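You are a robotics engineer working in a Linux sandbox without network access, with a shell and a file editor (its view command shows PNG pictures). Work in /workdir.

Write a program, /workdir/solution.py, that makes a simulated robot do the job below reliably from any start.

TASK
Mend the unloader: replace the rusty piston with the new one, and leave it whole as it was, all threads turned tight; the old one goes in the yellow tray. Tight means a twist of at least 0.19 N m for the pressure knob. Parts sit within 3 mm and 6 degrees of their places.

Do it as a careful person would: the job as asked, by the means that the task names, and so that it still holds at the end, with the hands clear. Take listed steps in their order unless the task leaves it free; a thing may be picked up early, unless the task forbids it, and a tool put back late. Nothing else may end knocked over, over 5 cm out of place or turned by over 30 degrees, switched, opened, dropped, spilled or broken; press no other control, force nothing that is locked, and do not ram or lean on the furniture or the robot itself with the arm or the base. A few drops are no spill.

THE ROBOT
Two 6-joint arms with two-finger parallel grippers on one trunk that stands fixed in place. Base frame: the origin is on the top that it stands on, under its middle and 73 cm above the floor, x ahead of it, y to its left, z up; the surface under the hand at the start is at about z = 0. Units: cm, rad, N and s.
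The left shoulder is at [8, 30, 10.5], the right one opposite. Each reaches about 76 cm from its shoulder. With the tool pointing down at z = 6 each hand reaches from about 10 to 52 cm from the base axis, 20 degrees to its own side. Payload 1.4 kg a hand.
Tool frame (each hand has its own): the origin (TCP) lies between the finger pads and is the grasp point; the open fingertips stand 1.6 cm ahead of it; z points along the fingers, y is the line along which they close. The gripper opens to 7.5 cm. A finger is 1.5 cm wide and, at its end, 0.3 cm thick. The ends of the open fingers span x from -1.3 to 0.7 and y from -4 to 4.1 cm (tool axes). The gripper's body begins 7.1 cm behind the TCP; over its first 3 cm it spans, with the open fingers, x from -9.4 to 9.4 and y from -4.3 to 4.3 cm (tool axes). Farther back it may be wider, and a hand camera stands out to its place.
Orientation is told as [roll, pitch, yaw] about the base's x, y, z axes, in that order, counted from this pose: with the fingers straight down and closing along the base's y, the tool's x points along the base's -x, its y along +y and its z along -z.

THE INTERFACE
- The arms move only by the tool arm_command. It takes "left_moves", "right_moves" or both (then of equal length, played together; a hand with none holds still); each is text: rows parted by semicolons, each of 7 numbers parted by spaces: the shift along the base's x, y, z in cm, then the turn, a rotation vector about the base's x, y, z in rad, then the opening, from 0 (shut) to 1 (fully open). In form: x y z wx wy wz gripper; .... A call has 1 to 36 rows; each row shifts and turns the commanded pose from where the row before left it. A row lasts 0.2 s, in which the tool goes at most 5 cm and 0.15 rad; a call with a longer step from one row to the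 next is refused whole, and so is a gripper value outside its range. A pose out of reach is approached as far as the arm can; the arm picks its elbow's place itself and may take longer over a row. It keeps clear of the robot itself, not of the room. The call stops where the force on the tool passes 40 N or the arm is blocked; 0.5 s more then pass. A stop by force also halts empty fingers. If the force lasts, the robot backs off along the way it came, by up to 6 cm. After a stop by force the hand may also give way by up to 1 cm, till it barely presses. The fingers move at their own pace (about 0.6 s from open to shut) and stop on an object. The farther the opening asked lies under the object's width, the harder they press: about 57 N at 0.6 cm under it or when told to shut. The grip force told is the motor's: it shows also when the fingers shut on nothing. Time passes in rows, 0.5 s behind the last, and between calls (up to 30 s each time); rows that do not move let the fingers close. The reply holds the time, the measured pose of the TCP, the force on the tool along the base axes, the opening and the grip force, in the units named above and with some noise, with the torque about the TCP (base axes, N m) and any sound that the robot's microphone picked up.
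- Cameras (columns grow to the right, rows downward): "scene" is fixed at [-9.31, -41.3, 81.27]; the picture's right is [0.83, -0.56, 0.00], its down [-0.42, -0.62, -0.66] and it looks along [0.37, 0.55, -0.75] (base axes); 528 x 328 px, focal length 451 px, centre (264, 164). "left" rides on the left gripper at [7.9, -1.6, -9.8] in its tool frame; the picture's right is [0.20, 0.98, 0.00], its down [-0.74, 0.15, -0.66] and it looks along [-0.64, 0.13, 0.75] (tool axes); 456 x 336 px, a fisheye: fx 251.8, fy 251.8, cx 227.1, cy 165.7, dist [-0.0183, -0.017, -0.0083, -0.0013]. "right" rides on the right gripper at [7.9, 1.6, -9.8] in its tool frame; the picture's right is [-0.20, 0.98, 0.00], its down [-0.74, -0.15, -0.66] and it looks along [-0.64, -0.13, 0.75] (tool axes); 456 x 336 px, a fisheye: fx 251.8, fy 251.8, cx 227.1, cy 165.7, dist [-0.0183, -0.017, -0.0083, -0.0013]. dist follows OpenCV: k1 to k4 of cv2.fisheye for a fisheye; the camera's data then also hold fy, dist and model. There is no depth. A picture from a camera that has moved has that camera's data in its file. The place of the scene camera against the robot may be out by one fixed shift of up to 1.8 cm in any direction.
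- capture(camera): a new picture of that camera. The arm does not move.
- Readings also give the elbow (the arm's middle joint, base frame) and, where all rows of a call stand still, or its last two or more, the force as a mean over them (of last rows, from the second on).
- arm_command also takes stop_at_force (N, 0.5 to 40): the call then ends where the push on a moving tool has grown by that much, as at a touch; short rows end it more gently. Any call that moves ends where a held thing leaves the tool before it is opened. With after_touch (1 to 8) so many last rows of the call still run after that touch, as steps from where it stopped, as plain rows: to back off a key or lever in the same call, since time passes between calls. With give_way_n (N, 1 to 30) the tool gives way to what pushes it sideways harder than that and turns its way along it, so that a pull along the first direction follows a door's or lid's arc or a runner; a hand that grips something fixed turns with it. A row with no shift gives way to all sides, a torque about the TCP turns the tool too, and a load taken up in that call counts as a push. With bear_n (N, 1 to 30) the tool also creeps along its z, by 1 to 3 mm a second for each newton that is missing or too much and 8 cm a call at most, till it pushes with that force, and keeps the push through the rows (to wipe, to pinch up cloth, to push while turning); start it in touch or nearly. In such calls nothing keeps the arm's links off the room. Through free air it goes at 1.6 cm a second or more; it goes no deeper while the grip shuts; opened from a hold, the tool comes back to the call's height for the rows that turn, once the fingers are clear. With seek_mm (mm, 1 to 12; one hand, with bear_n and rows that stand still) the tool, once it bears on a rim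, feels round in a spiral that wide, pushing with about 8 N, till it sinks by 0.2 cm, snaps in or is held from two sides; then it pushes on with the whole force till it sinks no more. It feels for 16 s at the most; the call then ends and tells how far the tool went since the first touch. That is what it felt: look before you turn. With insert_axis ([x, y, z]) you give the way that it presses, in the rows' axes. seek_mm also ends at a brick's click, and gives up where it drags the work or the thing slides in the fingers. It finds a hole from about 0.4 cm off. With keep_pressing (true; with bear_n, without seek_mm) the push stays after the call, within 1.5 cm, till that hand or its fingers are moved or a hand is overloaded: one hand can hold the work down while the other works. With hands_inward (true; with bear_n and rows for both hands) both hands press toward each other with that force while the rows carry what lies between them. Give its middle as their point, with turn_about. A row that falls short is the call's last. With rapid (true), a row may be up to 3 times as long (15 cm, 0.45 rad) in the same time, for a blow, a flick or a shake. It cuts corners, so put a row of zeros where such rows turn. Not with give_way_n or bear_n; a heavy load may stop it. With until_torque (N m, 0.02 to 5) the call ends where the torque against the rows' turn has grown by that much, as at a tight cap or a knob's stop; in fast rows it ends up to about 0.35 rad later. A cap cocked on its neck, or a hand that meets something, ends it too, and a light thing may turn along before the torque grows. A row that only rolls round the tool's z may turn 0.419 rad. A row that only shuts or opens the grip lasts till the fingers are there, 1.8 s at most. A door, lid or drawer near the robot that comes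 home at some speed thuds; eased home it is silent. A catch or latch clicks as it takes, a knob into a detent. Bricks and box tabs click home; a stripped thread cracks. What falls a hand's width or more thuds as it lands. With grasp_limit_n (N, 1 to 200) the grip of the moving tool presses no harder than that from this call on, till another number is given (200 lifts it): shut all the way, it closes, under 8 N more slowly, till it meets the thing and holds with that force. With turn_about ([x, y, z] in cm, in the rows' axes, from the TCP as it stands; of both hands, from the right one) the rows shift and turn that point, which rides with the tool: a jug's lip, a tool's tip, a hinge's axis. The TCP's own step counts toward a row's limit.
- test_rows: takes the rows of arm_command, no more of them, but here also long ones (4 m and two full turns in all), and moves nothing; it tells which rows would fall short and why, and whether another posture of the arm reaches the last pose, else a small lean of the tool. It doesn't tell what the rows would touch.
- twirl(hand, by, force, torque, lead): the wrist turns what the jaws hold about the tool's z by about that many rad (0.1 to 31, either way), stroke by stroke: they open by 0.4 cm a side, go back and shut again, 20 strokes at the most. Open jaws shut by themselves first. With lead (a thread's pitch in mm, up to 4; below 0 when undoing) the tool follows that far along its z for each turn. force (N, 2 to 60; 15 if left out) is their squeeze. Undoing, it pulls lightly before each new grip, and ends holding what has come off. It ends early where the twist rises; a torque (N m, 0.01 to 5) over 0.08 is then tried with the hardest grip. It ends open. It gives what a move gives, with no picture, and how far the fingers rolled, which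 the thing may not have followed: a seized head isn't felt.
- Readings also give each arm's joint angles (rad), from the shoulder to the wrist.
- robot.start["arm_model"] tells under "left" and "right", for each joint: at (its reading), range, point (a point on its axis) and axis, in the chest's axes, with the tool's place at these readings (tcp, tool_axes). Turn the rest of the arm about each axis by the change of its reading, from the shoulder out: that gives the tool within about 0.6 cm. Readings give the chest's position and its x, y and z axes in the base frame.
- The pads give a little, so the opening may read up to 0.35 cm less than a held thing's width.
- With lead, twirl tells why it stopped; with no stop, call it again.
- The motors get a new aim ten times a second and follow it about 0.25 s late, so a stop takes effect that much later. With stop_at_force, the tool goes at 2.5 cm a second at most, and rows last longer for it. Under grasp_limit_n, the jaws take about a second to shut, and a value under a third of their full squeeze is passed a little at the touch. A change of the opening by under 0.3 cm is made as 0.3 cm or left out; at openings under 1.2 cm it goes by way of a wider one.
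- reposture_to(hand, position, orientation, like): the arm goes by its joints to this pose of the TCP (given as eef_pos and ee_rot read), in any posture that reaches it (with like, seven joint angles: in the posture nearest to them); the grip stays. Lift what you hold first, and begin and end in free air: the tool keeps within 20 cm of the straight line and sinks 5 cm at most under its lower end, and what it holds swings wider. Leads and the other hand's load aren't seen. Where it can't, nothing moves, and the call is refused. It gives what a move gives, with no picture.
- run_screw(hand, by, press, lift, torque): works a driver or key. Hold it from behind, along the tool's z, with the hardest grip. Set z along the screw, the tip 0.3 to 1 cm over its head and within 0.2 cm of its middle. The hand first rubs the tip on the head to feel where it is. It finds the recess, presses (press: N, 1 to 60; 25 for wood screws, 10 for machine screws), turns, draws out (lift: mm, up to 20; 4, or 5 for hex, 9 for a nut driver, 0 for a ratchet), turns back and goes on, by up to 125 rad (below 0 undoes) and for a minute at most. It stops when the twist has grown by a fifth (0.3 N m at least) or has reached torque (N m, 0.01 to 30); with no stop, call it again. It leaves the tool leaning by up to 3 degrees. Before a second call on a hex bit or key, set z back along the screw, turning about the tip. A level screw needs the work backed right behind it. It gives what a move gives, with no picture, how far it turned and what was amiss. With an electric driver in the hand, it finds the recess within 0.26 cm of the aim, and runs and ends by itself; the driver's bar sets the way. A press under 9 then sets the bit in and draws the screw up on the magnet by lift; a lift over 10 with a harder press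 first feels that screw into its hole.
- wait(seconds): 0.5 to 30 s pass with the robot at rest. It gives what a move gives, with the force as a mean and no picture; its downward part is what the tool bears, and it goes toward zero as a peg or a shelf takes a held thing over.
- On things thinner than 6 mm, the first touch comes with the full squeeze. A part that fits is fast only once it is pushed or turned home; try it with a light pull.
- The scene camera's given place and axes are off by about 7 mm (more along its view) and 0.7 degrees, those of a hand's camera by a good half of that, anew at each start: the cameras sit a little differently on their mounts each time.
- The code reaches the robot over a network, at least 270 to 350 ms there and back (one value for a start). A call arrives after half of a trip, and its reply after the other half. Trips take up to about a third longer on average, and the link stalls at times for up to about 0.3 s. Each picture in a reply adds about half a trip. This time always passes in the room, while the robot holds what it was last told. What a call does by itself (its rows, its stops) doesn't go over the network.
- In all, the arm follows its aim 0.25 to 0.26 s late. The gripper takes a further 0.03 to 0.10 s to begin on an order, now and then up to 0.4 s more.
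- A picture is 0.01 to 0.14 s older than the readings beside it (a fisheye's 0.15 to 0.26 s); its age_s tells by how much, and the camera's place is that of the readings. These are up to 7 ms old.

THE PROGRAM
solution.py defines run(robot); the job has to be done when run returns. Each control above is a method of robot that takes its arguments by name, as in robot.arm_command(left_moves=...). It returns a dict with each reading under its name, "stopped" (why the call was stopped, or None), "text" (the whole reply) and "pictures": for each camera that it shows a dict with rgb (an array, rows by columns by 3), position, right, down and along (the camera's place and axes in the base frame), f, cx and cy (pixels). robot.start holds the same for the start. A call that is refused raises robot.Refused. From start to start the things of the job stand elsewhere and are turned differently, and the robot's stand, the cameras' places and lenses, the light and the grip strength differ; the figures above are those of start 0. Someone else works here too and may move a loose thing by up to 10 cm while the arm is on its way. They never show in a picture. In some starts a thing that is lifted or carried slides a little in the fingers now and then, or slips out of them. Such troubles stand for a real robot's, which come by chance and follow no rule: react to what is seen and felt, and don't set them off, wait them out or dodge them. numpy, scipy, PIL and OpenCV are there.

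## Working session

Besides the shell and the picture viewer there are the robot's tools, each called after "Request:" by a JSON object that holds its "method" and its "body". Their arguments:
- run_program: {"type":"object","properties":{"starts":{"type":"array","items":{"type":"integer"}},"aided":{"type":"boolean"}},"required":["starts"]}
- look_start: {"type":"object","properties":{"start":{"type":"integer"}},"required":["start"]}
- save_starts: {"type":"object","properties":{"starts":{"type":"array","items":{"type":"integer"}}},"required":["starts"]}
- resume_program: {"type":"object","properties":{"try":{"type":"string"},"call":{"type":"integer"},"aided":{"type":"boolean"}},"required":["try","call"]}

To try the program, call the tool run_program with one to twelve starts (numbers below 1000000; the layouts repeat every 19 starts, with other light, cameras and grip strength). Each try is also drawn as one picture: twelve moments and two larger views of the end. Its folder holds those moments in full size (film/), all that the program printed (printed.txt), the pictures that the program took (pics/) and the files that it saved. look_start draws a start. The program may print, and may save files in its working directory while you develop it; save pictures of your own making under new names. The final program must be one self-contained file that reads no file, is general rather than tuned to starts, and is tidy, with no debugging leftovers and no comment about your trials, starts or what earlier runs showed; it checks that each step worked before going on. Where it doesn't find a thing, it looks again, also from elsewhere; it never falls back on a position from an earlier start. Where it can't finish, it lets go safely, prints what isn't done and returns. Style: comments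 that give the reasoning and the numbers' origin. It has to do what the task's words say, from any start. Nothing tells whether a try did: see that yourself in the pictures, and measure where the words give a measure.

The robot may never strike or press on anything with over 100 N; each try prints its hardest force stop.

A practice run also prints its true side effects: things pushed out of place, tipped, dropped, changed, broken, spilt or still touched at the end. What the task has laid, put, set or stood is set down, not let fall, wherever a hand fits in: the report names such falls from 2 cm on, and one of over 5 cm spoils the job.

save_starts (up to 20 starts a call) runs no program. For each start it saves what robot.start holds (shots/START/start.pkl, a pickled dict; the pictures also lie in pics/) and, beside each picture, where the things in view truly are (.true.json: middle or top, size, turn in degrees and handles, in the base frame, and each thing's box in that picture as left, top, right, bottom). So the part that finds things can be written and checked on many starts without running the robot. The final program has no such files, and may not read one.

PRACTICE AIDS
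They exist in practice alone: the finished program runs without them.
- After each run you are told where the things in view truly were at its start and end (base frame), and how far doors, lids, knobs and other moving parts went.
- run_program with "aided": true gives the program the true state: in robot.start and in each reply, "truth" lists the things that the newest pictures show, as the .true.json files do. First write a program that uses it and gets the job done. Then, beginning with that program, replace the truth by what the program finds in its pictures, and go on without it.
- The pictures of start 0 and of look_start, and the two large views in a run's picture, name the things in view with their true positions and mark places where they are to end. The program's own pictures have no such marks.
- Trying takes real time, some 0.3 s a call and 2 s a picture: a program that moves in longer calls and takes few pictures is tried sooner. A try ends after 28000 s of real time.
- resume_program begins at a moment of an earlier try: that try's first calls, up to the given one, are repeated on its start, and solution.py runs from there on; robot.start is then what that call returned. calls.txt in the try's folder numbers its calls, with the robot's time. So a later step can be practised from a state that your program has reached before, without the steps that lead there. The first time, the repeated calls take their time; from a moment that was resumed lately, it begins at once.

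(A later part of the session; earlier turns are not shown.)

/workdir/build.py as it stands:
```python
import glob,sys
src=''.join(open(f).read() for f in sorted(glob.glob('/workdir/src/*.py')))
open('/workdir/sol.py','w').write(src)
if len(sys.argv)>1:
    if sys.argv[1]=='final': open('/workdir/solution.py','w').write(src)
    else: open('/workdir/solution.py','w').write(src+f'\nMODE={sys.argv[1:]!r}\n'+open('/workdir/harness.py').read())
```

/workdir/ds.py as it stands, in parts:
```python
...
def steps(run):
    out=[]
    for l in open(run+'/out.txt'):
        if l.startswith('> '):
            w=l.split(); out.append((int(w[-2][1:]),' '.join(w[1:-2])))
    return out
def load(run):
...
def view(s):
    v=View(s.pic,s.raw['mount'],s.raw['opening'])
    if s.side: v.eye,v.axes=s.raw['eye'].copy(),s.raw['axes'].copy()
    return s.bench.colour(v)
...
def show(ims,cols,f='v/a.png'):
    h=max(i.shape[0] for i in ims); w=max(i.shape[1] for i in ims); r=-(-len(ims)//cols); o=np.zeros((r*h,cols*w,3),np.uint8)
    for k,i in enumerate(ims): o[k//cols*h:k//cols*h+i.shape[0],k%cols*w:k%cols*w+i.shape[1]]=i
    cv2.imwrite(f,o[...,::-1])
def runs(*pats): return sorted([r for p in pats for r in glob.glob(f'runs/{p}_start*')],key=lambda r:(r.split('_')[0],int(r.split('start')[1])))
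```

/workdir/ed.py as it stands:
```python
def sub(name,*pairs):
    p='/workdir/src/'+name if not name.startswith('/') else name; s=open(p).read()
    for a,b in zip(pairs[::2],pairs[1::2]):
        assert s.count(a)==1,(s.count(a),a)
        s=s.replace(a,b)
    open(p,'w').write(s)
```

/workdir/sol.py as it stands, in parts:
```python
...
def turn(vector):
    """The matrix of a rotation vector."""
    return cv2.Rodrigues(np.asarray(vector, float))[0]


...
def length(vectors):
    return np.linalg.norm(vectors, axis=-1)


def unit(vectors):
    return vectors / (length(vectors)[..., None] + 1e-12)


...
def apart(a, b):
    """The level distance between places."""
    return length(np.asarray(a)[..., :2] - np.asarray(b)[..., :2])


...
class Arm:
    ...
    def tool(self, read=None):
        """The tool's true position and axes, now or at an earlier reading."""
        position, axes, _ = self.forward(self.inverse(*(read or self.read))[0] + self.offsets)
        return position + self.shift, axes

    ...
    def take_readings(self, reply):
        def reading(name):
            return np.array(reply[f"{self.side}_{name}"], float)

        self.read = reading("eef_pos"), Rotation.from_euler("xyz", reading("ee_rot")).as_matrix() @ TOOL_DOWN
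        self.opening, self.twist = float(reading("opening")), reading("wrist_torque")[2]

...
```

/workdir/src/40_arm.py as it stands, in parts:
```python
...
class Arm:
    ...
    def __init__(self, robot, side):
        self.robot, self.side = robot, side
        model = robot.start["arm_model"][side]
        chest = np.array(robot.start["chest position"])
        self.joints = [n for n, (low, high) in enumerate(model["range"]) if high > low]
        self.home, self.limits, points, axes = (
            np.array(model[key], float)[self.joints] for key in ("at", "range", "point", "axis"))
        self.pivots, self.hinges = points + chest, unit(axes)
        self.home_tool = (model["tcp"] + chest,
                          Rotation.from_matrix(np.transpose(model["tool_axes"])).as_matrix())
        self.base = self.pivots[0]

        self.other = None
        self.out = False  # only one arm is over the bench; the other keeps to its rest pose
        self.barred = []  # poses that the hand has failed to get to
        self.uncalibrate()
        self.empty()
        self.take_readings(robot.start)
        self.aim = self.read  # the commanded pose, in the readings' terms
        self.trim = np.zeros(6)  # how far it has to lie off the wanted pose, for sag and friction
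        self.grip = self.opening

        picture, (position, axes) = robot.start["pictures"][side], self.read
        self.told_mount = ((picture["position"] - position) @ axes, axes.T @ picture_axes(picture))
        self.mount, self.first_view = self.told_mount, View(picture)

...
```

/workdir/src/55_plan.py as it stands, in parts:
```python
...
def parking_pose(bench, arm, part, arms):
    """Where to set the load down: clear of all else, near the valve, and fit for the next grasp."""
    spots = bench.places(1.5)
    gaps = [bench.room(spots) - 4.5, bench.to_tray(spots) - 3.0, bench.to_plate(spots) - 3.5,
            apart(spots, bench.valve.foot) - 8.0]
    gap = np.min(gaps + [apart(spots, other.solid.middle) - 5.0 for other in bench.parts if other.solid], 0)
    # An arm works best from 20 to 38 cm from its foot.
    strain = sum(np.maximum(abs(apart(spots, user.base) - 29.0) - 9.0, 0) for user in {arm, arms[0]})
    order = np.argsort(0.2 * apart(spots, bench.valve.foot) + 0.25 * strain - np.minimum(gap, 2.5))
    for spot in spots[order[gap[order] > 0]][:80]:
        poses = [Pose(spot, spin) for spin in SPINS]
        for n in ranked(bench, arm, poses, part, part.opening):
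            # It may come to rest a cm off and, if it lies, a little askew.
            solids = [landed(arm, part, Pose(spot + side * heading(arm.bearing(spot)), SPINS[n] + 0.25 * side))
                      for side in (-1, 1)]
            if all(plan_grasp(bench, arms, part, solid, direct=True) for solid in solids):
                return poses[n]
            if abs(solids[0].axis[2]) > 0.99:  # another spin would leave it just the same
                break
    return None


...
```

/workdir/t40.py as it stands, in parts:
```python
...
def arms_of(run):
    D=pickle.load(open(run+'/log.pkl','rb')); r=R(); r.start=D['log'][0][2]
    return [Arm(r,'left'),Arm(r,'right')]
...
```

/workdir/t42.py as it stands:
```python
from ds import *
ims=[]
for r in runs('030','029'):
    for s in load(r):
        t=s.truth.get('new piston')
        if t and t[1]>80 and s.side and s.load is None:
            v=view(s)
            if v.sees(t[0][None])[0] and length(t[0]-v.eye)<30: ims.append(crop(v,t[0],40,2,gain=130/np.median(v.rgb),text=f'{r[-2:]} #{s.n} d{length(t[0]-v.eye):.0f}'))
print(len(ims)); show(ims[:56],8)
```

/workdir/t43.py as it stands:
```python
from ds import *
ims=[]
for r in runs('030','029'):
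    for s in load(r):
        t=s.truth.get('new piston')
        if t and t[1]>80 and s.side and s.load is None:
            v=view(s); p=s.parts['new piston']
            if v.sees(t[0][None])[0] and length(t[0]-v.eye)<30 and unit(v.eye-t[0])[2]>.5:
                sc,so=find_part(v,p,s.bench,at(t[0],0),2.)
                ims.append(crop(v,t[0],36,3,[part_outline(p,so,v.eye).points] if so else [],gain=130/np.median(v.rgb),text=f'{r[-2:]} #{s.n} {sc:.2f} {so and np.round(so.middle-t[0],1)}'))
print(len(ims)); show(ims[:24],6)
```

```bash
cd /workdir; awk '/#182 /{f=1} f' runs/036_start67/out.txt | cut -c1-190 | head -125
```

```text
  HELD new piston #182 true-believed (tool axes) [-0.12 -0.29 -0.02] tilt 0 believed 0.4
> insert right new piston #182 t313.1
> park right new piston #182 t313.1
  SPOT new piston (array([17.74, -4.8 ,  0.  ]), np.float64(-0.15)) pitch -0.00
   #186 t319.4 r n18 [17.7, -3.61, 11.2] [0.007, -0.016, 0.988] F[-0.1, 1.5, -0.2] Tz0.03 op1.08  
  HELD new piston #187 true-believed (tool axes) [ 0.1  -0.16  0.23] tilt 1 believed 0.3
  FOUND guide #187 r6.0 0.99 (array([25.13, -6.14,  1.09]), 0)
   #188 t322.1 r n6 [17.63, -3.61, 5.63] [0.007, -0.019, 0.985] F[0.0, 0.2, 1.6] Tz-0.04 op0.0 !! stopped in row 6 (right hand): the held thing left the tool; the commanded pose is now the m
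> recover new piston #188 t322.1
   #189 t323.5 r n1 [17.61, -3.62, 5.66] [0.007, -0.019, 0.986] F[-0.9, -0.6, -0.2] Tz-0.03 op4.44  
   #190 t325.1 r n4 [17.66, -3.72, 8.53] [0.005, -0.01, 0.986] F[-0.6, -0.5, -2.2] Tz-0.04 op4.44  
> locate new piston #190 t325.1
   #192 t330.2 r n14 [16.3, -3.86, 12.23] [0.023, -0.009, -0.119] F[-0.2, 1.9, 0.0] Tz0.04 op7.52  
  FOUND new piston #193 r28.0 0.47 (array([20.82, -1.95,  0.72]), 95)
  PART new piston #193 [-0.41 -0.2   0.08] tilt 96 believed 95 same at [20.82 -1.95  0.72]
  GRASP new piston None
> make_room new piston #193 t330.2
> bring knob side #193 t330.2
  GRASP knob left spin -0.75 pitch 0.0 op 7.1
> take_from_bench knob #194 t330.2
> rest right #194 t330.2
   #195 t343.3 r n17 [21.39, -32.35, 16.07] [-0.002, -0.026, -0.198] F[-0.7, -1.0, -0.4] Tz0.01 op7.52  
   #196 t349.4 l n26 [23.29, 0.73, 9.46] [0.036, -0.049, -1.794] F[-0.6, 1.0, 0.0] Tz0.0 op7.04  
  FOUND knob #197 r2.0 0.76 (array([23.65,  0.86,  2.98]), 0)
  FOUND knob #197 r12.0 0.76 (array([23.65,  0.86,  2.98]), 0)
  PART knob #197 [ 0.1   0.13 -0.  ] tilt 0 believed 0 same at [23.65  0.86  2.98]
  FOUND guide #197 r6.0 0.96 (array([25.1 , -6.43,  1.07]), 0)
  FOUND new piston #197 r6.0 0.31 (array([18.62, -3.37,  2.11]), 0)
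   #198 t356.3 l n6 [23.34, 0.54, 9.09] [0.038, -0.052, -1.794] F[-0.3, 0.1, 0.4] Tz0.01 op7.04  
  FOUND knob #199 r2.0 0.75 (array([23.61,  0.84,  2.96]), 0)
  FOUND knob #199 r12.0 0.75 (array([23.61,  0.84,  2.96]), 0)
  PART knob #199 [0.13 0.14 0.01] tilt 0 believed 0 same at [23.61  0.84  2.96]
  FOUND guide #199 r6.0 0.97 (array([25.04, -6.49,  1.02]), 0)
  FOUND new piston #199 r6.0 0.31 (array([18.55, -3.35,  2.13]), 0)
   #200 t363.6 l n7 [23.19, 0.34, 3.03] [0.04, -0.054, -1.799] F[0.4, -0.6, 0.9] Tz0.02 op7.04  
   #201 t364.7 l n1 [23.29, 0.57, 2.75] [0.035, -0.047, -1.796] F[-1.2, 2.9, -0.2] Tz0.01 op7.04  
  FOUND knob #202 r2.0 0.55 None
  PART knob #202 [0.13 0.14 0.01] tilt 0 believed 0 same at [23.61  0.84  2.96]
   #203 t367.1 l n1 [23.28, 0.6, 2.67] [0.03, -0.04, -1.798] F[-1.3, -1.2, 0.7] Tz-0.01 op4.4  
   #204 t368.5 l n3 [23.25, 0.67, 4.56] [0.019, -0.026, -1.798] F[-0.2, 0.5, -1.2] Tz0.01 op4.4  
  HELD knob #205 true-believed (tool axes) [0.15 0.06 0.08] tilt 1 believed 1.0
> park left knob #205 t368.5
  SPOT knob (array([25.24,  2.55,  0.  ]), np.float64(-0.75)) pitch -0.00
   #209 t372.9 l n9 [24.95, 2.23, 9.48] [0.028, -0.037, -1.737] F[1.0, -0.9, -0.6] Tz0.0 op4.4  
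  HELD knob #210 true-believed (tool axes) [ 0.05 -0.05  0.04] tilt 0 believed 0.6
  FOUND rusty piston #210 r6.0 0.52 (array([24.81,  8.16,  2.55]), 0)
   #211 t376.1 l n7 [24.96, 2.13, 3.54] [0.035, -0.045, -1.735] F[0.4, -1.4, 0.7] Tz0.02 op4.4  
   #212 t377.2 l n1 [25.0, 2.17, 3.1] [0.033, -0.044, -1.735] F[0.1, 0.5, -0.4] Tz0.02 op4.4  
   #213 t378.2 l n1 [24.96, 2.17, 2.73] [0.032, -0.049, -1.735] F[0.5, -4.2, -1.2] Tz0.06 op4.4  
   #214 t379.2 l n1 [24.91, 2.2, 2.63] [0.03, -0.049, -1.735] F[0.2, -2.8, 4.0] Tz0.0 op4.4  
   #215 t380.3 l n1 [24.94, 2.21, 2.6] [0.03, -0.049, -1.735] F[0.4, -3.6, 7.0] Tz0.02 op4.4  
   #216 t381.3 l n1 [24.87, 2.18, 2.65] [0.03, -0.049, -1.737] F[0.3, 0.2, 0.4] Tz-0.04 op4.4  
   #217 t382.6 l n1 [24.89, 2.19, 2.6] [0.03, -0.05, -1.737] F[0.0, -0.4, 0.7] Tz-0.04 op7.08  
   #218 t384.8 l n7 [24.99, 2.23, 9.14] [0.024, -0.045, -1.733] F[0.7, -2.9, 0.6] Tz0.03 op7.08  
  FOUND knob #219 r2.0 0.80 (array([25.14,  2.49,  2.92]), 0)
  PART knob #219 [-0.    0.09  0.05] tilt 0 believed 0 same at [25.14  2.49  2.92]
  GRASP new piston left spin -1.23 pitch 0.0 op 4.4
> take_from_bench new piston #220 t384.8
   #221 t388.9 l n11 [21.04, -1.74, 9.36] [0.047, -0.031, -2.39] F[-0.8, 0.1, 0.2] Tz0.02 op4.4  
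  FOUND new piston #222 r3.5 0.71 (array([20.03, -2.15,  0.73]), 95)
  PART new piston #222 [0.08 0.1  0.08] tilt 96 believed 95 same at [20.03 -2.15  0.73]
  FOUND guide #222 r6.0 0.88 (array([25.08, -6.58,  1.05]), 0)
   #223 t392.9 l n8 [20.2, -2.12, 5.06] [0.054, -0.034, -2.393] F[-0.6, 0.6, 0.4] Tz0.0 op4.4  
  FOUND new piston #224 r3.5 0.63 (array([20.04, -2.16,  0.79]), 95)
  PART new piston #224 [0.07 0.11 0.01] tilt 96 believed 95 same at [20.04 -2.16  0.79]
  FOUND guide #224 r6.0 0.93 (array([25.09, -6.46,  1.22]), 0)
   #225 t396.1 l n3 [20.23, -2.15, 2.94] [0.057, -0.038, -2.393] F[-0.1, -1.2, 0.4] Tz-0.01 op4.4  
   #226 t397.1 l n1 [20.07, -1.9, 2.67] [0.051, -0.026, -2.394] F[0.5, 0.4, 0.4] Tz-0.03 op4.4  
  FOUND new piston #227 r3.5 0.58 (array([19.94, -2.26,  0.7 ]), 95)
  PART new piston #227 [0.17 0.21 0.1 ] tilt 96 believed 95 same at [19.94 -2.26  0.7 ]
   #228 t399.6 l n1 [20.07, -2.01, 2.28] [0.052, -0.028, -2.394] F[0.3, -0.8, 0.6] Tz-0.01 op4.4  
   #229 t400.7 l n1 [20.14, -1.92, 2.05] [0.051, -0.03, -2.391] F[-0.8, 3.7, 0.9] Tz0.05 op4.4  
   #230 t401.9 l n1 [20.08, -2.0, 2.14] [0.054, -0.024, -2.393] F[-0.9, 0.1, 1.7] Tz0.03 op1.08  
   #231 t403.3 l n3 [19.99, -1.84, 4.11] [0.04, -0.012, -2.396] F[0.3, -1.3, -0.2] Tz0.01 op1.08  
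  HELD new piston #232 true-believed (tool axes) [0.28 0.03 0.03] tilt 94 believed 94.6
  SLID new piston #232 [-0.19 -0.02 -0.65]
> insert left new piston #232 t403.3
> park left new piston #232 t403.3
  SPOT new piston (array([41.74, 12.85,  0.  ]), np.float64(0.3)) pitch 0.00
   #337 t448.2 l n26 [40.74, 13.41, 8.77] [-0.009, -0.052, -0.178] F[0.9, -0.9, -0.7] Tz-0.02 op1.08  
  HELD new piston #338 true-believed (tool axes) [ 0.19 -0.    0.31] tilt 94 believed 95.3
  SPOT new piston (array([41.74, 15.79,  0.  ]), np.float64(0.3)) pitch 0.00
   #516 t516.4 l n7 [40.93, 16.25, 8.62] [-0.005, -0.044, -0.108] F[0.9, -0.5, -0.6] Tz-0.01 op1.08  
  HELD new piston #517 true-believed (tool axes) [ 0.1  -0.05  0.23] tilt 93 believed 94.8
  SLID new piston #517 [0.07 0.01 0.69]
   #518 t519.1 l n6 [41.06, 16.22, 3.09] [-0.007, -0.052, -0.108] F[-0.1, -0.1, 0.3] Tz0.0 op1.08  
   #519 t520.1 l n1 [41.12, 16.2, 2.65] [-0.007, -0.05, -0.108] F[-0.4, 0.9, -0.2] Tz-0.03 op1.08  
   #520 t521.2 l n1 [41.01, 16.27, 2.1] [-0.016, -0.049, -0.103] F[3.1, -1.0, 0.5] Tz-0.05 op1.08  
   #521 t522.3 l n1 [41.15, 16.41, 1.86] [-0.017, -0.052, -0.1] F[1.9, -1.0, 0.5] Tz0.02 op1.08  
   #522 t523.3 l n1 [41.1, 16.36, 1.71] [-0.017, -0.052, -0.1] F[0.8, 0.1, 3.7] Tz-0.04 op1.08  
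   #523 t524.3 l n1 [41.12, 16.41, 1.68] [-0.023, -0.053, -0.107] F[0.4, -0.5, 3.5] Tz0.04 op1.08  
   #524 t525.4 l n1 [41.07, 16.34, 1.74] [-0.023, -0.051, -0.107] F[-0.6, 0.9, -0.1] Tz-0.02 op1.08  
   #525 t526.6 l n1 [41.09, 16.33, 1.69] [-0.022, -0.052, -0.106] F[-0.2, 0.5, -0.1] Tz-0.01 op4.36  
   #526 t529.1 l n8 [40.98, 16.25, 9.08] [-0.021, -0.046, -0.108] F[-0.3, 0.1, -0.8] Tz-0.04 op4.36  
  FOUND new piston #527 r3.5 0.65 (array([41.48, 15.68,  0.56]), 95)
  PART new piston #527 [ 0.21 -0.11  0.25] tilt 96 believed 95 same at [41.48 15.68  0.56]
  GRASP new piston left spin 0.19 pitch 0.7 op 4.4
> take_from_bench new piston #528 t529.1
   #529 t532.7 l n6 [40.49, 16.39, 9.24] [-0.013, -0.049, -0.211] F[0.5, -0.8, -0.5] Tz0.02 op4.36  
  FOUND new piston #530 r3.5 0.68 (array([41.51, 15.61,  0.52]), 95)
  PART new piston #530 [ 0.18 -0.03  0.28] tilt 96 believed 95 same at [41.51 15.61  0.52]
   #531 t537.5 l n13 [40.27, 16.19, 5.62] [-0.002, -0.756, -0.211] F[-0.5, 1.1, 0.8] Tz0.01 op4.36  
   #532 t539.0 l n3 [40.3, 16.17, 3.38] [-0.002, -0.756, -0.211] F[-0.7, 0.4, 1.5] Tz-0.01 op4.36  
   #533 t540.0 l n1 [40.31, 16.34, 3.3] [0.0, -0.756, -0.213] F[-0.1, -0.1, 0.6] Tz0.02 op4.36  
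   #534 t541.0 l n1 [40.26, 16.35, 2.83] [0.0, -0.756, -0.213] F[0.0, -0.8, 1.3] Tz0.04 op4.36  
   #535 t542.1 l n1 [40.35, 16.32, 2.6] [0.0, -0.756, -0.213] F[0.1, -1.8, 4.1] Tz0.07 op4.36  
   #536 t543.5 l n1 [40.46, 16.39, 2.61] [0.009, -0.765, -0.213] F[0.0, 1.0, 2.5] Tz0.01 op1.04  
   #537 t545.0 l n3 [40.21, 16.47, 4.88] [0.014, -0.752, -0.216] F[0.2, -0.6, -0.2] Tz-0.02 op0.48  
> recover new piston #537 t545.0
   #538 t546.3 l n1 [40.43, 16.49, 5.2] [0.011, -0.763, -0.211] F[-0.2, 0.5, -0.9] Tz-0.01 op4.36  
   #539 t548.1 l n5 [40.36, 16.53, 9.53] [0.014, -0.757, -0.213] F[-1.9, 0.8, -1.5] Tz0.03 op4.36  
> locate new piston #539 t548.1
   #541 t553.5 l n16 [40.42, 20.47, 12.41] [-0.051, -0.025, 0.979] F[0.6, 1.2, -0.6] Tz-0.01 op7.52  
  FOUND new piston #542 r28.0 0.68 (array([40.28, 16.18,  0.57]), 95)
  PART new piston #542 [ 0.21 -0.21  0.24] tilt 96 believed 95 same at [40.28 16.18  0.57]
  GRASP new piston left spin 0.21 pitch 0.0 op 4.4
> take_from_bench new piston #543 t553.5
   #544 t561.8 l n15 [39.65, 16.78, 9.58] [-0.011, -0.057, -0.199] F[-1.1, 0.2, 0.8] Tz0.0 op4.4  
  FOUND new piston #545 r3.5 0.61 (array([40.32, 15.94,  0.53]), 95)
  PART new piston #545 [0.17 0.03 0.28] tilt 96 believed 95 same at [40.32 15.94  0.53]
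   #546 t565.7 l n8 [39.81, 16.47, 4.77] [-0.012, -0.062, -0.202] F[0.3, 0.1, 0.1] Tz0.02 op4.4  
  FOUND new piston #547 r3.5 0.65 (array([40.36, 15.94,  0.48]), 95)
  PART new piston #547 [0.13 0.03 0.32] tilt 96 believed 95 same at [40.36 15.94  0.48]
  FOUND spring #547 r6.0 0.98 (array([34.21, 12.71,  1.31]), 0)
   #548 t568.8 l n3 [39.89, 16.44, 2.6] [-0.012, -0.062, -0.202] F[-0.1, 0.0, 0.1] Tz0.02 op4.4  
```

```bash
cd /workdir; awk '/#50[0-9] /{f=1} f' runs/036_start67/out.txt | cut -c1-330 | head -150
```

```text
(no output)
```

```bash
cd /workdir; awk '/#548 /{f=1} f' runs/036_start67/out.txt | cut -c1-420 | head -90; grep -n "BENCH\|CAL\|TRAY\|SPOT" runs/036_start67/out.txt | head -12
```

```text
   #548 t568.8 l n3 [39.89, 16.44, 2.6] [-0.012, -0.062, -0.202] F[-0.1, 0.0, 0.1] Tz0.02 op4.4  
   #549 t569.9 l n1 [39.69, 16.54, 2.22] [-0.011, -0.056, -0.2] F[0.5, -0.5, 0.8] Tz0.0 op4.4  
  FOUND new piston #550 r3.5 0.61 (array([40.27, 15.97,  0.57]), 95)
  PART new piston #550 [0.22 0.01 0.24] tilt 96 believed 95 same at [40.27 15.97  0.57]
   #551 t572.5 l n1 [39.58, 16.62, 2.14] [-0.011, -0.05, -0.201] F[0.0, 0.3, 0.0] Tz-0.01 op4.4  
   #552 t573.6 l n1 [39.48, 16.7, 2.27] [-0.014, -0.051, -0.201] F[-1.3, 0.7, -0.4] Tz0.02 op4.4  
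   #553 t574.6 l n1 [39.59, 16.56, 2.51] [-0.014, -0.059, -0.202] F[-1.1, 0.5, 1.0] Tz-0.04 op4.4  
   #554 t575.6 l n1 [39.71, 16.67, 2.32] [-0.014, -0.065, -0.199] F[2.2, -0.7, -0.1] Tz0.07 op4.4  
   #555 t576.7 l n1 [39.67, 16.67, 1.96] [-0.014, -0.057, -0.201] F[-4.3, 1.2, -0.6] Tz0.03 op4.4  
   #556 t577.7 l n1 [39.69, 16.49, 1.72] [-0.014, -0.06, -0.204] F[-1.2, 0.3, 0.9] Tz-0.01 op4.4  
   #557 t579.1 l n1 [39.66, 16.69, 1.66] [-0.01, -0.061, -0.203] F[-0.7, -1.3, 0.7] Tz-0.02 op1.08  
   #558 t580.6 l n3 [39.53, 16.81, 4.21] [-0.007, -0.047, -0.203] F[-0.5, -0.4, -1.7] Tz-0.01 op1.08  
  HELD new piston #559 true-believed (tool axes) [-0.19 -0.01 -0.15] tilt 95 believed 94.3
> insert left new piston #559 t580.6
> park left new piston #559 t580.6
  SPOT new piston (array([41.74, 11.38,  0.  ]), np.float64(0.15)) pitch 0.21
   #568 t587.1 l n11 [40.86, 12.05, 9.11] [-0.007, -0.249, -0.351] F[1.6, 0.3, 0.1] Tz0.05 op1.08  
  HELD new piston #569 true-believed (tool axes) [-0.15  0.08 -0.08] tilt 106 believed 105.9
   #570 t589.9 l n6 [40.96, 12.06, 3.63] [-0.009, -0.26, -0.349] F[0.4, -0.5, 0.2] Tz0.04 op1.08  
   #571 t590.9 l n1 [40.99, 12.1, 3.19] [-0.009, -0.26, -0.347] F[-1.5, -0.6, 0.1] Tz0.04 op1.08  
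   #572 t592.0 l n1 [40.91, 12.05, 2.61] [-0.004, -0.262, -0.356] F[1.4, -0.6, -0.7] Tz0.04 op1.08  
   #573 t593.0 l n1 [41.07, 12.06, 2.35] [-0.007, -0.265, -0.351] F[-0.5, -1.1, 0.8] Tz0.01 op1.08  
   #574 t594.1 l n1 [41.03, 12.05, 2.05] [-0.005, -0.265, -0.354] F[0.3, -0.3, 1.4] Tz0.0 op1.08  
   #575 t595.1 l n1 [41.03, 12.03, 2.03] [-0.005, -0.265, -0.354] F[0.8, -0.6, 4.6] Tz-0.03 op1.08  
   #576 t596.1 l n1 [40.99, 11.96, 2.13] [-0.005, -0.267, -0.356] F[1.1, -0.9, -0.2] Tz-0.06 op1.08  
   #577 t597.4 l n1 [41.02, 11.99, 2.11] [-0.005, -0.267, -0.354] F[0.3, 0.1, -0.3] Tz0.03 op4.36  
   #578 t599.8 l n8 [41.03, 11.91, 9.49] [-0.005, -0.258, -0.356] F[0.1, 0.3, -1.5] Tz-0.01 op4.36  
  FOUND new piston #579 r3.5 0.63 (array([41.84, 11.28,  0.62]), 95)
  PART new piston #579 [0.15 0.09 0.19] tilt 96 believed 95 same at [41.84 11.28  0.62]
  GRASP new piston right spin -1.16 pitch 0.7 op 4.4
> take_from_bench new piston #580 t599.8
> rest left #580 t599.8
   #581 t606.1 l n18 [21.49, 34.14, 16.16] [0.003, -0.061, 0.171] F[0.8, 0.8, -0.2] Tz-0.02 op4.36  
   #582 t612.4 r n25 [40.81, 12.67, 9.16] [0.386, -0.15, -0.339] F[1.6, 2.3, -0.1] Tz-0.01 op4.4  
  FOUND new piston #583 r3.5 0.66 (array([42.17, 11.8 ,  0.69]), 95)
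  PART new piston #583 [-0.18 -0.44  0.12] tilt 96 believed 95 same at [42.17 11.8   0.69]
   #584 t617.8 r n14 [40.91, 13.31, 4.52] [0.131, -0.737, -0.361] F[0.9, 2.3, 0.2] Tz0.03 op4.4  
   #585 t619.2 r n2 [40.84, 13.51, 2.6] [0.145, -0.737, -0.368] F[4.2, 8.2, 0.8] Tz0.04 op4.4  
   #586 t620.2 r n1 [41.01, 13.35, 2.85] [0.044, -0.711, -0.337] F[2.5, 3.5, 0.0] Tz0.03 op4.4  
   #587 t621.3 r n1 [40.98, 13.31, 2.87] [0.037, -0.707, -0.33] F[-0.8, -0.2, -0.2] Tz-0.01 op4.4  
   #588 t622.4 r n1 [40.99, 13.31, 2.89] [0.037, -0.709, -0.33] F[-0.4, -0.2, 0.7] Tz0.0 op4.4  
   #589 t623.5 r n1 [40.93, 13.19, 2.43] [0.028, -0.7, -0.332] F[-0.1, 3.1, 3.3] Tz0.03 op4.4  
   #590 t624.6 r n1 [40.94, 13.33, 2.85] [0.039, -0.702, -0.335] F[-2.2, -1.2, 1.3] Tz-0.01 op4.4  
   #591 t625.6 r n1 [41.04, 13.29, 2.76] [0.037, -0.702, -0.337] F[-0.5, 0.2, 0.6] Tz-0.04 op4.4  
   #592 t626.7 r n1 [41.04, 13.29, 2.77] [0.037, -0.702, -0.337] F[-0.3, 0.2, 0.6] Tz0.01 op4.4  !! [('right hand out of reach, approached as far as the arm can', "row 1 (row 1: the arm can't take that pose from this posture; short by 1.7 cm and 0.0 rad)")]
   #593 t628.1 r n1 [41.02, 13.25, 2.69] [0.035, -0.698, -0.333] F[0.7, -0.7, 0.6] Tz-0.01 op1.04  
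   #594 t629.6 r n3 [41.77, 14.14, 3.69] [0.068, -0.721, -0.304] F[0.9, 0.7, -1.0] Tz0.0 op1.04  !! [('right hand out of reach, approached as far as the arm can', "row 3 (row 3: the arm can't take that pose from this posture; short by 0.6 cm and 0.0 rad)")]
  HELD new piston #595 true-believed (tool axes) [ 0.06 -0.23 -0.04] tilt 96 believed 96.5
> insert right new piston #595 t629.6
> park right new piston #595 t629.6
  SPOT new piston (array([19.24, -1.86,  0.  ]), np.float64(-1.8)) pitch -0.77
   #599 t633.5 r n25 [42.11, 14.29, 9.06] [0.143, -0.763, -0.306] F[-0.7, -1.1, -1.3] Tz0.03 op1.04  !! [('right hand out of reach, approached as far as the arm can', "row 5 (row 5: the arm can't take that pose from this posture; short by 1.5 cm and 0.0 rad)")]
Planning anew: the right hand has no clear way to [19.2 -1.9  7. ].
> insert right new piston #599 t633.5
> park right new piston #599 t633.5
  SPOT new piston (array([17.74, -1.86,  0.  ]), np.float64(1.2)) pitch -0.77
Planning anew: the right hand has no clear way to [17.7 -1.9  7. ].
> insert right new piston #602 t633.5
> park right new piston #602 t633.5
  SPOT new piston (array([17.74, -3.33,  0.  ]), np.float64(-1.5)) pitch -0.77
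   #606 t645.0 r n21 [42.31, 14.29, 9.76] [0.169, -0.773, -0.314] F[0.5, 1.1, -1.4] Tz-0.04 op1.04  !! [('right hand out of reach, approached as far as the arm can', 'row 1 (row 1: joint 3 at its end (1 is at the shoulder); short by 0.9 cm and 0.07 rad)')]
Planning anew: the right hand has no clear way to [17.7 -3.3  7. ].
> insert right new piston #606 t645.0
> park right new piston #606 t645.0
  SPOT new piston (array([17.74, -4.8 ,  0.  ]), np.float64(-1.8)) pitch -0.77
   #610 t647.9 r n22 [42.22, 14.36, 9.71] [0.169, -0.773, -0.311] F[-0.3, -0.8, 0.3] Tz-0.01 op1.04  !! [('right hand out of reach, approached as far as the arm can', 'row 1 (row 1: joint 3 at its end (1 is at the shoulder); short by 0.8 cm and 0.087 rad)')]
Planning anew: the right hand has no clear way to [17.7 -4.8  7. ].
> insert right new piston #610 t647.9
> park right new piston #610 t647.9
  SPOT new piston (array([16.24, -0.39,  0.  ]), np.float64(-1.8)) pitch -0.77
   #614 t650.9 r n21 [42.17, 14.5, 9.86] [0.173, -0.777, -0.312] F[-1.2, -3.7, -4.0] Tz0.02 op1.04  !! [('right hand out of reach, approached as far as the arm can', 'row 1 (row 1: joint 3 at its end (1 is at the shoulder); short by 0.8 cm and 0.087 rad)')]
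Planning anew: the right hand has no clear way to [16.2 -0.4  7. ].
> insert right new piston #614 t650.9
> park right new piston #614 t650.9
  SPOT new piston (array([17.74, -6.27,  0.  ]), np.float64(-1.2)) pitch -0.77
   #618 t654.0 r n22 [42.27, 14.49, 9.52] [0.162, -0.775, -0.305] F[0.2, -1.2, -0.7] Tz-0.01 op1.04  !! [('right hand out of reach, approached as far as the arm can', 'row 1 (row 1: joint 3 at its end (1 is at the shoulder); short by 0.7 cm and 0.087 rad)')]
Planning anew: the right hand has no clear way to [17.7 -6.3  7. ].
> insert right new piston #618 t654.0
> park right new piston #618 t654.0
  SPOT new piston (array([17.74, -6.27,  0.  ]), np.float64(1.05)) pitch -0.77
Planning anew: the right hand has no clear way to [17.7 -6.3  7. ].
> insert right new piston #621 t654.0
> park right new piston #621 t654.0
  SPOT new piston (array([16.24, -4.8 ,  0.  ]), np.float64(-1.35)) pitch -0.77
   #625 t668.4 r n22 [42.34, 14.55, 9.99] [0.175, -0.782, -0.307] F[-0.6, -1.1, 0.1] Tz-0.04 op1.04  !! [('right hand out of reach, approached as far as the arm can', 'row 1 (row 1: joint 3 at its end (1 is at the shoulder); short by 0.9 cm and 0.087 rad)')]
Planning anew: the right hand has no clear way to [16.2 -4.8  7. ].
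> insert right new piston #625 t668.4
> park right new piston #625 t668.4
  SPOT new piston (array([16.24, -6.27,  0.  ]), np.float64(-1.8)) pitch -0.77
   #629 t671.5 r n23 [42.31, 14.61, 9.69] [0.162, -0.779, -0.297] F[0.0, -0.4, -0.6] Tz0.02 op1.04  !! [('right hand out of reach, approached as far as the arm can', 'row 1 (row 1: joint 3 at its end (1 is at the shoulder); short by 0.7 cm and 0.087 rad)')]
12:  CAL left 6 of 6 dq [ 1.4   0.3  -0.01  2.98  0.27  1.4 ] shift [ 2.47  0.04 -0.25] mount [ 0.43 -0.13 -0.88]
21:  CAL right 6 of 6 dq [-0.02  0.24 -0.22  1.33  0.12 -0.13] shift [ 0.13 -0.78 -0.26] mount [-0.97 -0.08  0.79]
32:  BENCH valve [34.24  1.08  0.  ] -0.01 main left leaflet [48.64  1.08  0.  ] [1. 0. 0.] tray (array([20.4, 13.4,  0. ]), 4)
34:  TRAY err [-0.04  0.42] -0.9892954340842408
83:  SPOT knob (array([23.74,  1.08,  0.  ]), np.float64(-0.0)) pitch 0.00
112:  SPOT spring (array([34.24, 12.85,  0.  ]), np.float64(-0.0)) pitch -0.00
140:  SPOT guide (array([25.24, -6.27,  0.  ]), np.float64(-0.0)) pitch 0.00
197:  SPOT new piston (array([17.74, -4.8 ,  0.  ]), np.float64(-0.15)) pitch -0.00
236:  SPOT knob (array([25.24,  2.55,  0.  ]), np.float64(-0.75)) pitch -0.00
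272:  SPOT new piston (array([41.74, 12.85,  0.  ]), np.float64(0.3)) pitch 0.00
275:  SPOT new piston (array([41.74, 15.79,  0.  ]), np.float64(0.3)) pitch 0.00
333:  SPOT new piston (array([41.74, 11.38,  0.  ]), np.float64(0.15)) pitch 0.21
```

```bash
cd /workdir; cat > t54.py <<'E'
from ds import *
S_=load('runs/036_start67'); ims=[]
for s in S_:
    if s.n in (193,222,227,232,338,530):
        v=view(s); im=np.clip(v.rgb,0,255).astype(np.uint8).copy()
        cv2.putText(im,str(s.n),(5,15),0,.5,(255,255,0)); ims.append(im)
show(ims,3)
E
python t54.py; cat t40.py
```

```text
# coverage of grasp plans for fallen parts
from ds import *
import sys,pickle,time,collections
class R: pass
def arms_of(run):
    D=pickle.load(open(run+'/log.pkl','rb')); r=R(); r.start=D['log'][0][2]
    return [Arm(r,'left'),Arm(r,'right')]
Arm.permits=lambda s,p: True
def cases(n,seed=0):
    rng=np.random.default_rng(seed); out=[]
    B=[]
    for r in runs('021','023','029'):
        D=load(r); c=[s for s in D if s.step.startswith('take_from_bench') and 'new' in s.step]
        if c: B.append((r,c[0].raw,arms_of(r)))
    while len(out)<n:
        r,raw,arms=B[rng.integers(len(B))]
        parts={p.name:p for p in make_parts()}
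        for nm,pl,so in raw['parts']: parts[nm].place=pl; parts[nm].solid=so and parts[nm].placed(*so)
        b=raw['bench']; bench=Bench(Valve(*b['valve']),list(parts.values())); bench.tray=Tray(*b['tray']); bench.leaflet=Edge(*b['leaflet'])
        part=parts[rng.choice(['knob','spring','guide','new piston'])]
        a=rng.uniform(); p=at(bench.valve.foot*a+part.solid.foot*(1-a),0)+np.r_[rng.normal(0,3,2),0]
        tilt=rng.choice([0,part.tilts[0],part.tilts[0],part.tilts[-1]]); so=resting(part,tilt,rng.uniform(0,6.28),bench.floor(p))
        pts=np.vstack([so.skin(),so.middle[None]])
        if bench.clearance(pts,without=part)<.05 or bench.room(p[None])[0]<1: continue
        part.solid=so; out.append((bench,sorted(arms,key=lambda a:apart(a.base,bench.valve.foot)),part))
    return out
if __name__=='__main__':
    C=collections.defaultdict(collections.Counter); t=time.time()
    for bench,arms,part in cases(int(sys.argv[1])):
        g=plan_grasp(bench,arms,part,part.solid)
        k='none' if g is None else 'lean' if g.pitch else 'top'
        if g is None:
            others=[p for p in bench.parts if p is not part and p.solid is not None]
            o=min(others,key=lambda p:apart(p.solid.middle,part.solid.middle)); o.solid=None
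            if plan_grasp(bench,arms,part,part.solid): k='blocker'
        C[part.name,round(np.degrees(part.solid.tilt))][k]+=1
    for k in sorted(C): print(k,dict(C[k]))
    print(time.time()-t)
```

View /workdir/v/a.png

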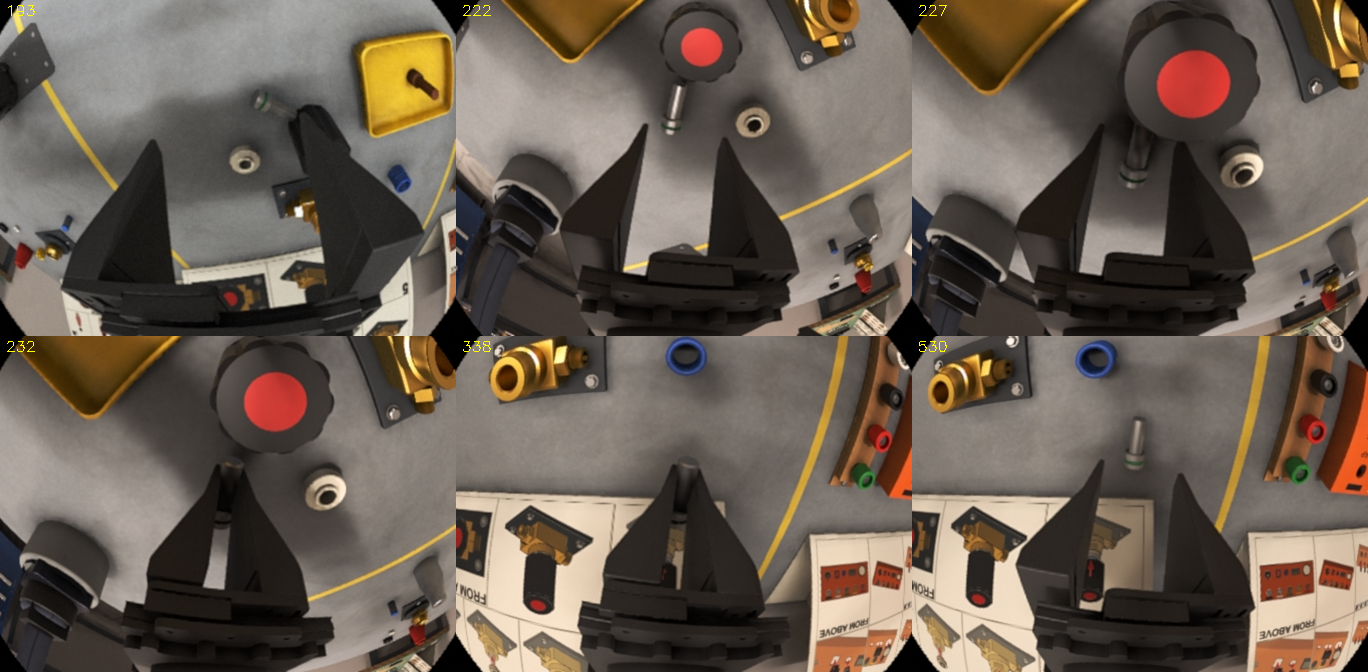

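```bash
cd /workdir; cat > t55.py <<'E'
from ds import *
from t40 import arms_of
D=pickle.load(open('runs/036_start67/log.pkl','rb')); L=D['log']; arms=arms_of('runs/036_start67')
print(arms[1].limits.T)
arms[0].offsets=np.radians([1.4,0.3,-0.01,2.98,0.27,1.4]); arms[0].shift=np.array([2.47,0.04,-0.25])
arms[1].offsets=np.radians([-0.02,0.24,-0.22,1.33,0.12,-0.13]); arms[1].shift=np.array([0.13,-0.78,-0.26])
for n in [229,230,523,531,532,533,534,535,536,537,557,582,584,585,586,587,588,589,590,591,592,593,594,599]:
    name,kw,o=L[n]; k='left' if 'left_moves' in kw else 'right'; a=arms[k=='right']; a.take_readings(o)
    F=np.array(o[k+'_force']); T=np.array(o[k+'_wrist_torque']); p,ax=a.tool()
    print(n,k[0],'true',p,'F',F,'T',T,'r(tool)',(100*np.cross(F,T)/(F@F))@ax,'q',np.array(o[k+'_joint angles']),o[k+'_opening'],o[k+'_grasp_force'])
E
python t55.py
```

```text
[[-2.58 -1.54  0.03 -1.54  0.03 -2.06]
 [ 3.02  2.06  3.05  1.54  3.11  2.06]]
229 l true [21.47 -0.87  1.72] F [-0.8  3.7  0.9] T [-0.01 -0.04  0.05] r(tool) [ 1.21  0.85 -0.46] q [ 1.26  0.37  0.    1.8   0.91  1.57 -1.13] 4.4 0.1
230 l true [21.42 -0.95  1.81] F [-0.9  0.1  1.7] T [-0.04  0.03  0.03] r(tool) [-1.7  -0.07  0.61] q [ 1.27  0.37  0.    1.8   0.91  1.57 -1.12] 1.08 55.2
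523 l true [42.05 16.02  1.43] F [ 0.4 -0.5  3.5] T [ 0.02 -0.02  0.04] r(tool) [-0.35  0.47 -0.02] q [0.34 0.57 0.   1.51 1.   1.56 0.23] 1.08 54.7
531 l true [41.4  15.85  4.56] F [-0.5  1.1  0.8] T [-0.01  0.06  0.01] r(tool) [ 1.88 -0.51 -0.4 ] q [ 0.43 -0.04  0.    2.29  0.15  1.72  0.16] 4.36 0.1
532 l true [41.42 15.84  2.32] F [-0.7  0.4  1.5] T [ 0.03  0.02 -0.01] r(tool) [ 1.67  1.03 -0.24] q [0.43 0.01 0.   2.34 0.05 1.72 0.16] 4.36 0.0
533 l true [41.43 16.    2.23] F [-0.1 -0.1  0.6] T [0.01 0.06 0.02] r(tool) [ 8.66 -0.09 -5.59] q [0.43 0.01 0.   2.34 0.04 1.72 0.16] 4.36 0.0
534 l true [41.38 16.01  1.77] F [ 0.  -0.8  1.3] T [0.02 0.   0.04] r(tool) [ 0.76  0.8  -1.54] q [0.43 0.02 0.   2.36 0.02 1.72 0.16] 4.36 0.1
535 l true [41.47 15.98  1.53] F [ 0.1 -1.8  4.1] T [0.13 0.06 0.07] r(tool) [ 1.04  2.16 -2.45] q [0.43 0.03 0.   2.36 0.01 1.72 0.16] 4.36 0.2
536 l true [41.59 16.05  1.54] F [0.  1.  2.5] T [0.04 0.05 0.01] r(tool) [ 1.76  1.01 -0.78] q [ 0.43  0.03  0.    2.36 -0.    1.73  0.16] 1.04 54.8
537 l true [41.34 16.14  3.82] F [ 0.2 -0.6 -0.2] T [-0.04 -0.05 -0.02] r(tool) [5.08 2.68 5.86] q [ 0.43 -0.02  0.    2.31  0.12  1.73  0.16] 0.48 0.0
557 l true [40.6  16.36  1.42] F [-0.7 -1.3  0.7] T [ 0.03 -0.02 -0.02] r(tool) [-1.43  0.57 -1.98] q [0.36 0.52 0.   1.6  0.96 1.57 0.15] 1.08 55.0
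582 r true [40.66 11.51  8.62] F [ 1.6  2.3 -0.1] T [ 0.02  0.02 -0.01] r(tool) [0.33 0.03 0.15] q [0.81 0.87 0.   0.76 1.09 1.54 1.12] 4.4 0.1
584 r true [40.84 12.09  4.04] F [0.9 2.3 0.2] T [-0.03  0.    0.03] r(tool) [-1.67 -0.13 -0.02] q [1.02 0.99 0.   0.76 1.07 2.25 1.22] 4.4 0.1
585 r true [40.77 12.29  2.11] F [4.2 8.2 0.8] T [-0.03  0.07  0.04] r(tool) [-0.7  -0.08 -0.23] q [1.03 0.97 0.   0.86 0.96 2.25 1.22] 4.4 0.0
586 r true [40.92 12.11  2.4 ] F [2.5 3.5 0. ] T [-0.04 -0.01  0.03] r(tool) [-0.91 -0.21 -0.04] q [1.02 1.2  0.   0.39 1.31 2.25 1.26] 4.4 0.1
587 r true [40.89 12.07  2.43] F [-0.8 -0.2 -0.2] T [ 0.04 -0.02 -0.01] r(tool) [-2.47 -2.19 -2.29] q [1.02 1.22 0.   0.35 1.34 2.25 1.26] 4.4 0.0
588 r true [40.9  12.07  2.45] F [-0.4 -0.2  0.7] T [0.01 0.   0.  ] r(tool) [ 0.05  0.97 -0.42] q [1.02 1.22 0.   0.35 1.34 2.25 1.26] 4.4 0.1
589 r true [40.84 11.94  1.99] F [-0.1  3.1  3.3] T [ 0.13 -0.14  0.03] r(tool) [-0.27  2.84  2.68] q [1.02 1.24 0.   0.34 1.35 2.24 1.26] 4.4 0.0
590 r true [40.85 12.08  2.41] F [-2.2 -1.2  1.3] T [ 0.04 -0.04 -0.01] r(tool) [-1.59  0.61 -0.89] q [1.02 1.25 0.   0.29 1.38 2.24 1.26] 4.4 0.1
591 r true [40.93 12.03  2.31] F [-0.5  0.2  0.6] T [ 0.02 -0.02 -0.04] r(tool) [-1.33 -0.98 -0.09] q [1.02 1.25 0.   0.29 1.38 2.24 1.26] 4.4 0.0
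592 r true [40.93 12.02  2.32] F [-0.3  0.2  0.6] T [ 0.03 -0.02  0.01] r(tool) [-1.06  4.96  0.92] q [1.02 1.25 0.   0.29 1.38 2.24 1.26] 4.4 0.0
593 r true [40.93 12.    2.25] F [ 0.7 -0.7  0.6] T [ 0.01  0.   -0.01] r(tool) [-0.49  1.08 -0.27] q [1.02 1.26 0.   0.27 1.39 2.24 1.26] 1.04 55.0
594 r true [41.68 12.9   3.22] F [ 0.9  0.7 -1. ] T [0.02 0.   0.  ] r(tool) [ 0.22 -0.86  0.59] q [1.02 1.26 0.   0.24 1.34 2.24 1.19] 1.04 55.3
599 r true [42.03 13.07  8.54] F [-0.7 -1.1 -1.3] T [0.01 0.02 0.03] r(tool) [ 0.25  0.18 -0.1 ] q [1.02 1.21 0.   0.16 1.37 2.25 1.12] 1.04 54.8
```

```bash
cd /workdir; cat > t56.py <<'E'
import pickle,glob,numpy as np,sys
from ds import runs,steps
for r in runs(*sys.argv[1:]):
    L=pickle.load(open(r+'/log.pkl','rb'))['log']; st=steps(r); best=(9,)
    for n,(name,kw,o) in enumerate(L):
        if name!='arm_command': continue
        k='left' if 'left_moves' in kw else 'right'; e=o[k+'_joint angles'][3]
        if e<best[0]: best=(e,n,k,[x for m,x in st if m<n][-1],o[k+'_eef_pos'])
    print(r[5:],best)
E
python t56.py 036 029 023; python - <<'E'
from ds import *
from t40 import arms_of
a=arms_of('runs/036_start67')[1]
for e in np.arange(0.0,1.01,.1):
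    q=a.home.copy(); q[2]=e
    sp,sh=np.eye(3),np.zeros(3); P=[]
    for h,p,an in zip(a.hinges,a.pivots,q-a.home):
        P.append(sp@p+sh); sp=sp@turn(h*an); sh=P[-1]-sp@p
    print(round(e,1),length((P[3]-P[1])*[1,0,1]))
E
```

```text
023_start4 (0.894, 11, 'left', 'rest right', [34.04, -2.01, 13.37])
023_start10 (0.82, 11, 'right', 'rest right', [33.97, 1.37, 13.77])
029_start21 (0.834, 40, 'right', 'rest left', [34.15, 5.63, 13.59])
029_start22 (0.714, 163, 'left', 'take_from_bench new piston', [29.59, -9.88, 7.78])
029_start32 (0.923, 37, 'left', 'rest right', [28.83, -3.29, 13.97])
029_start37 (0.737, 175, 'left', 'take_from_bench new piston', [33.28, -9.43, 6.81])
036_start59 (0.82, 34, 'right', 'rest left', [34.35, 5.76, 13.42])
036_start60 (0.682, 181, 'left', 'take_from_bench new piston', [29.44, -9.65, 4.5])
036_start61 (0.888, 34, 'left', 'rest right', [34.16, -2.05, 13.51])
036_start62 (0.887, 34, 'right', 'rest left', [19.07, 10.14, 13.94])
036_start63 (0.892, 175, 'right', 'take_from_bench new piston', [20.22, 8.17, 9.7])
036_start64 (0.614, 34, 'right', 'rest left', [29.56, 11.37, 14.34])
036_start65 (0.953, 34, 'left', 'rest right', [29.69, -1.1, 13.73])
036_start66 (0.815, 37, 'right', 'rest left', [28.48, 6.79, 14.0])
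036_start67 (0.023, 606, 'right', 'park right new piston', [42.31, 14.29, 9.76])
036_start68 (0.616, 34, 'right', 'rest left', [23.61, 11.85, 14.39])
036_start69 (0.688, 160, 'left', 'scrap left rusty piston', [27.1, -12.62, 6.43])
036_start70 (0.923, 34, 'left', 'rest right', [29.07, -3.12, 14.1])
0.0 51.25841480550538
0.1 51.50307256949434
0.2 51.61906403267353
0.3 51.606099398567366
0.4 51.46421178930594
0.5 51.193757149305746
0.6 50.795413354967295
0.7 50.270178533868155
0.8 49.619368599818095
0.9 48.84461401317364
1.0 47.94785577908606
```

```bash
cd /workdir; cat > e1.py <<'E'
from ed import sub
sub('40_arm.py','''        self.pivots, self.hinges = points + chest, unit(axes)
''','''        self.limits[2, 0] = 0.62  # an elbow bent so far leaves a cm of reach for sag and friction
        self.pivots, self.hinges = points + chest, unit(axes)
''')
sub('55_plan.py','''    gap = np.min(gaps + [apart(spots, other.solid.middle) - 5.0 for other in bench.parts if other.solid], 0)
''','''    # Over a fallen part a hand will have to lean, which takes up some 12 cm.
    gap = np.min(gaps + [apart(spots, other.solid.middle) - (5.0 if other.solid.tilt < 0.1 else 12.0)
                         for other in bench.parts if other.solid], 0)
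''')
E
python e1.py; python build.py; timeout 550 python t40.py 150
```

```text
('guide', 0) {'top': 13}
('guide', 53) {'none': 1, 'lean': 12, 'top': 10}
('guide', 180) {'top': 10, 'blocker': 1}
('knob', 0) {'top': 4}
('knob', 90) {'lean': 5, 'top': 9, 'none': 2, 'blocker': 1}
('knob', 180) {'lean': 7}
('new piston', 0) {'top': 12}
('new piston', 95) {'lean': 8, 'top': 22}
('spring', 0) {'top': 9}
('spring', 90) {'none': 1, 'top': 20, 'lean': 3}
13.33102536201477
```

```bash
cd /workdir; head -3 t41.py t42.py t43.py t44.py; cat t41.py
```

```text
==> t41.py <==
from t40 import *
def ok(bench,arm,part,skew,openings,pitches=(0,)):
    so=part.solid; ay=np.arctan2(so.axis[1],so.axis[0]); bare=copy(arm); bare.empty()

==> t42.py <==
from ds import *
ims=[]
for r in runs('030','029'):

==> t43.py <==
from ds import *
ims=[]
for r in runs('030','029'):

==> t44.py <==
# attitude confusion + accuracy for the new piston
from ds import *
import sys,pickle,os
from t40 import *
def ok(bench,arm,part,skew,openings,pitches=(0,)):
    so=part.solid; ay=np.arctan2(so.axis[1],so.axis[0]); bare=copy(arm); bare.empty()
    for yaw in (ay+skew,ay+skew+np.pi):
      for pitch in pitches:
        for pinch in ([so.foot+part.pinch*so.axis] if abs(skew)<1 else [])+[so.middle]:
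            floor=so.middle[2]-so.extent(-UP); tilt=-pitch*heading(yaw+np.pi/2)
            point=pinch+.6*turn(tilt)@UP; point[2]=max(point[2],floor+least_height(pitch))
            if point[2]-finger_depth(pitch)>pinch[2]-.35: continue
            pose=Pose(point,wrapped(yaw-arm.bearing(point)),tilt)
            for op in openings:
                if merit(bench,bare,pose,part,op) is not None: return True
    return False
C=collections.Counter();N=0
for bench,arms,part in cases(700):
    if abs(part.solid.axis[2])>.99: continue
    N+=1
    if plan_grasp(bench,arms,part,part.solid): continue
    o=(part.opening,part.opening-1.4)
    r=dict(mid=any(ok(bench,a,part,0,o) for a in arms),
      lean=any(ok(bench,a,part,0,o,LEANS) for a in arms),
      s4=any(ok(bench,a,part,s,o) for a in arms for s in(.4,-.4)),
      s8=any(ok(bench,a,part,s,o) for a in arms for s in(.4,-.4,.8,-.8)),
      lw=any(ok(bench,a,part,np.pi/2,(min(part.height+1.4,7.5),)) for a in arms))
    others=[p for p in bench.parts if p is not part and p.solid is not None]
    o=min(others,key=lambda p:apart(p.solid.middle,part.solid.middle)); o.solid=None
    r['blk']=plan_grasp(bench,arms,part,part.solid) is not None
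    print(part.name,round(np.degrees(part.solid.tilt)),(part.solid.middle-bench.valve.foot)[:2],'valve',bench.valve.foot[:2],'axis',round(np.degrees(np.arctan2(*part.solid.axis[1::-1]))),[k for k in r if r[k]])
    C['all']+=1
    for k in r: C[k]+=r[k]
    C['none']+=not any(r.values())
print(N,C)
```

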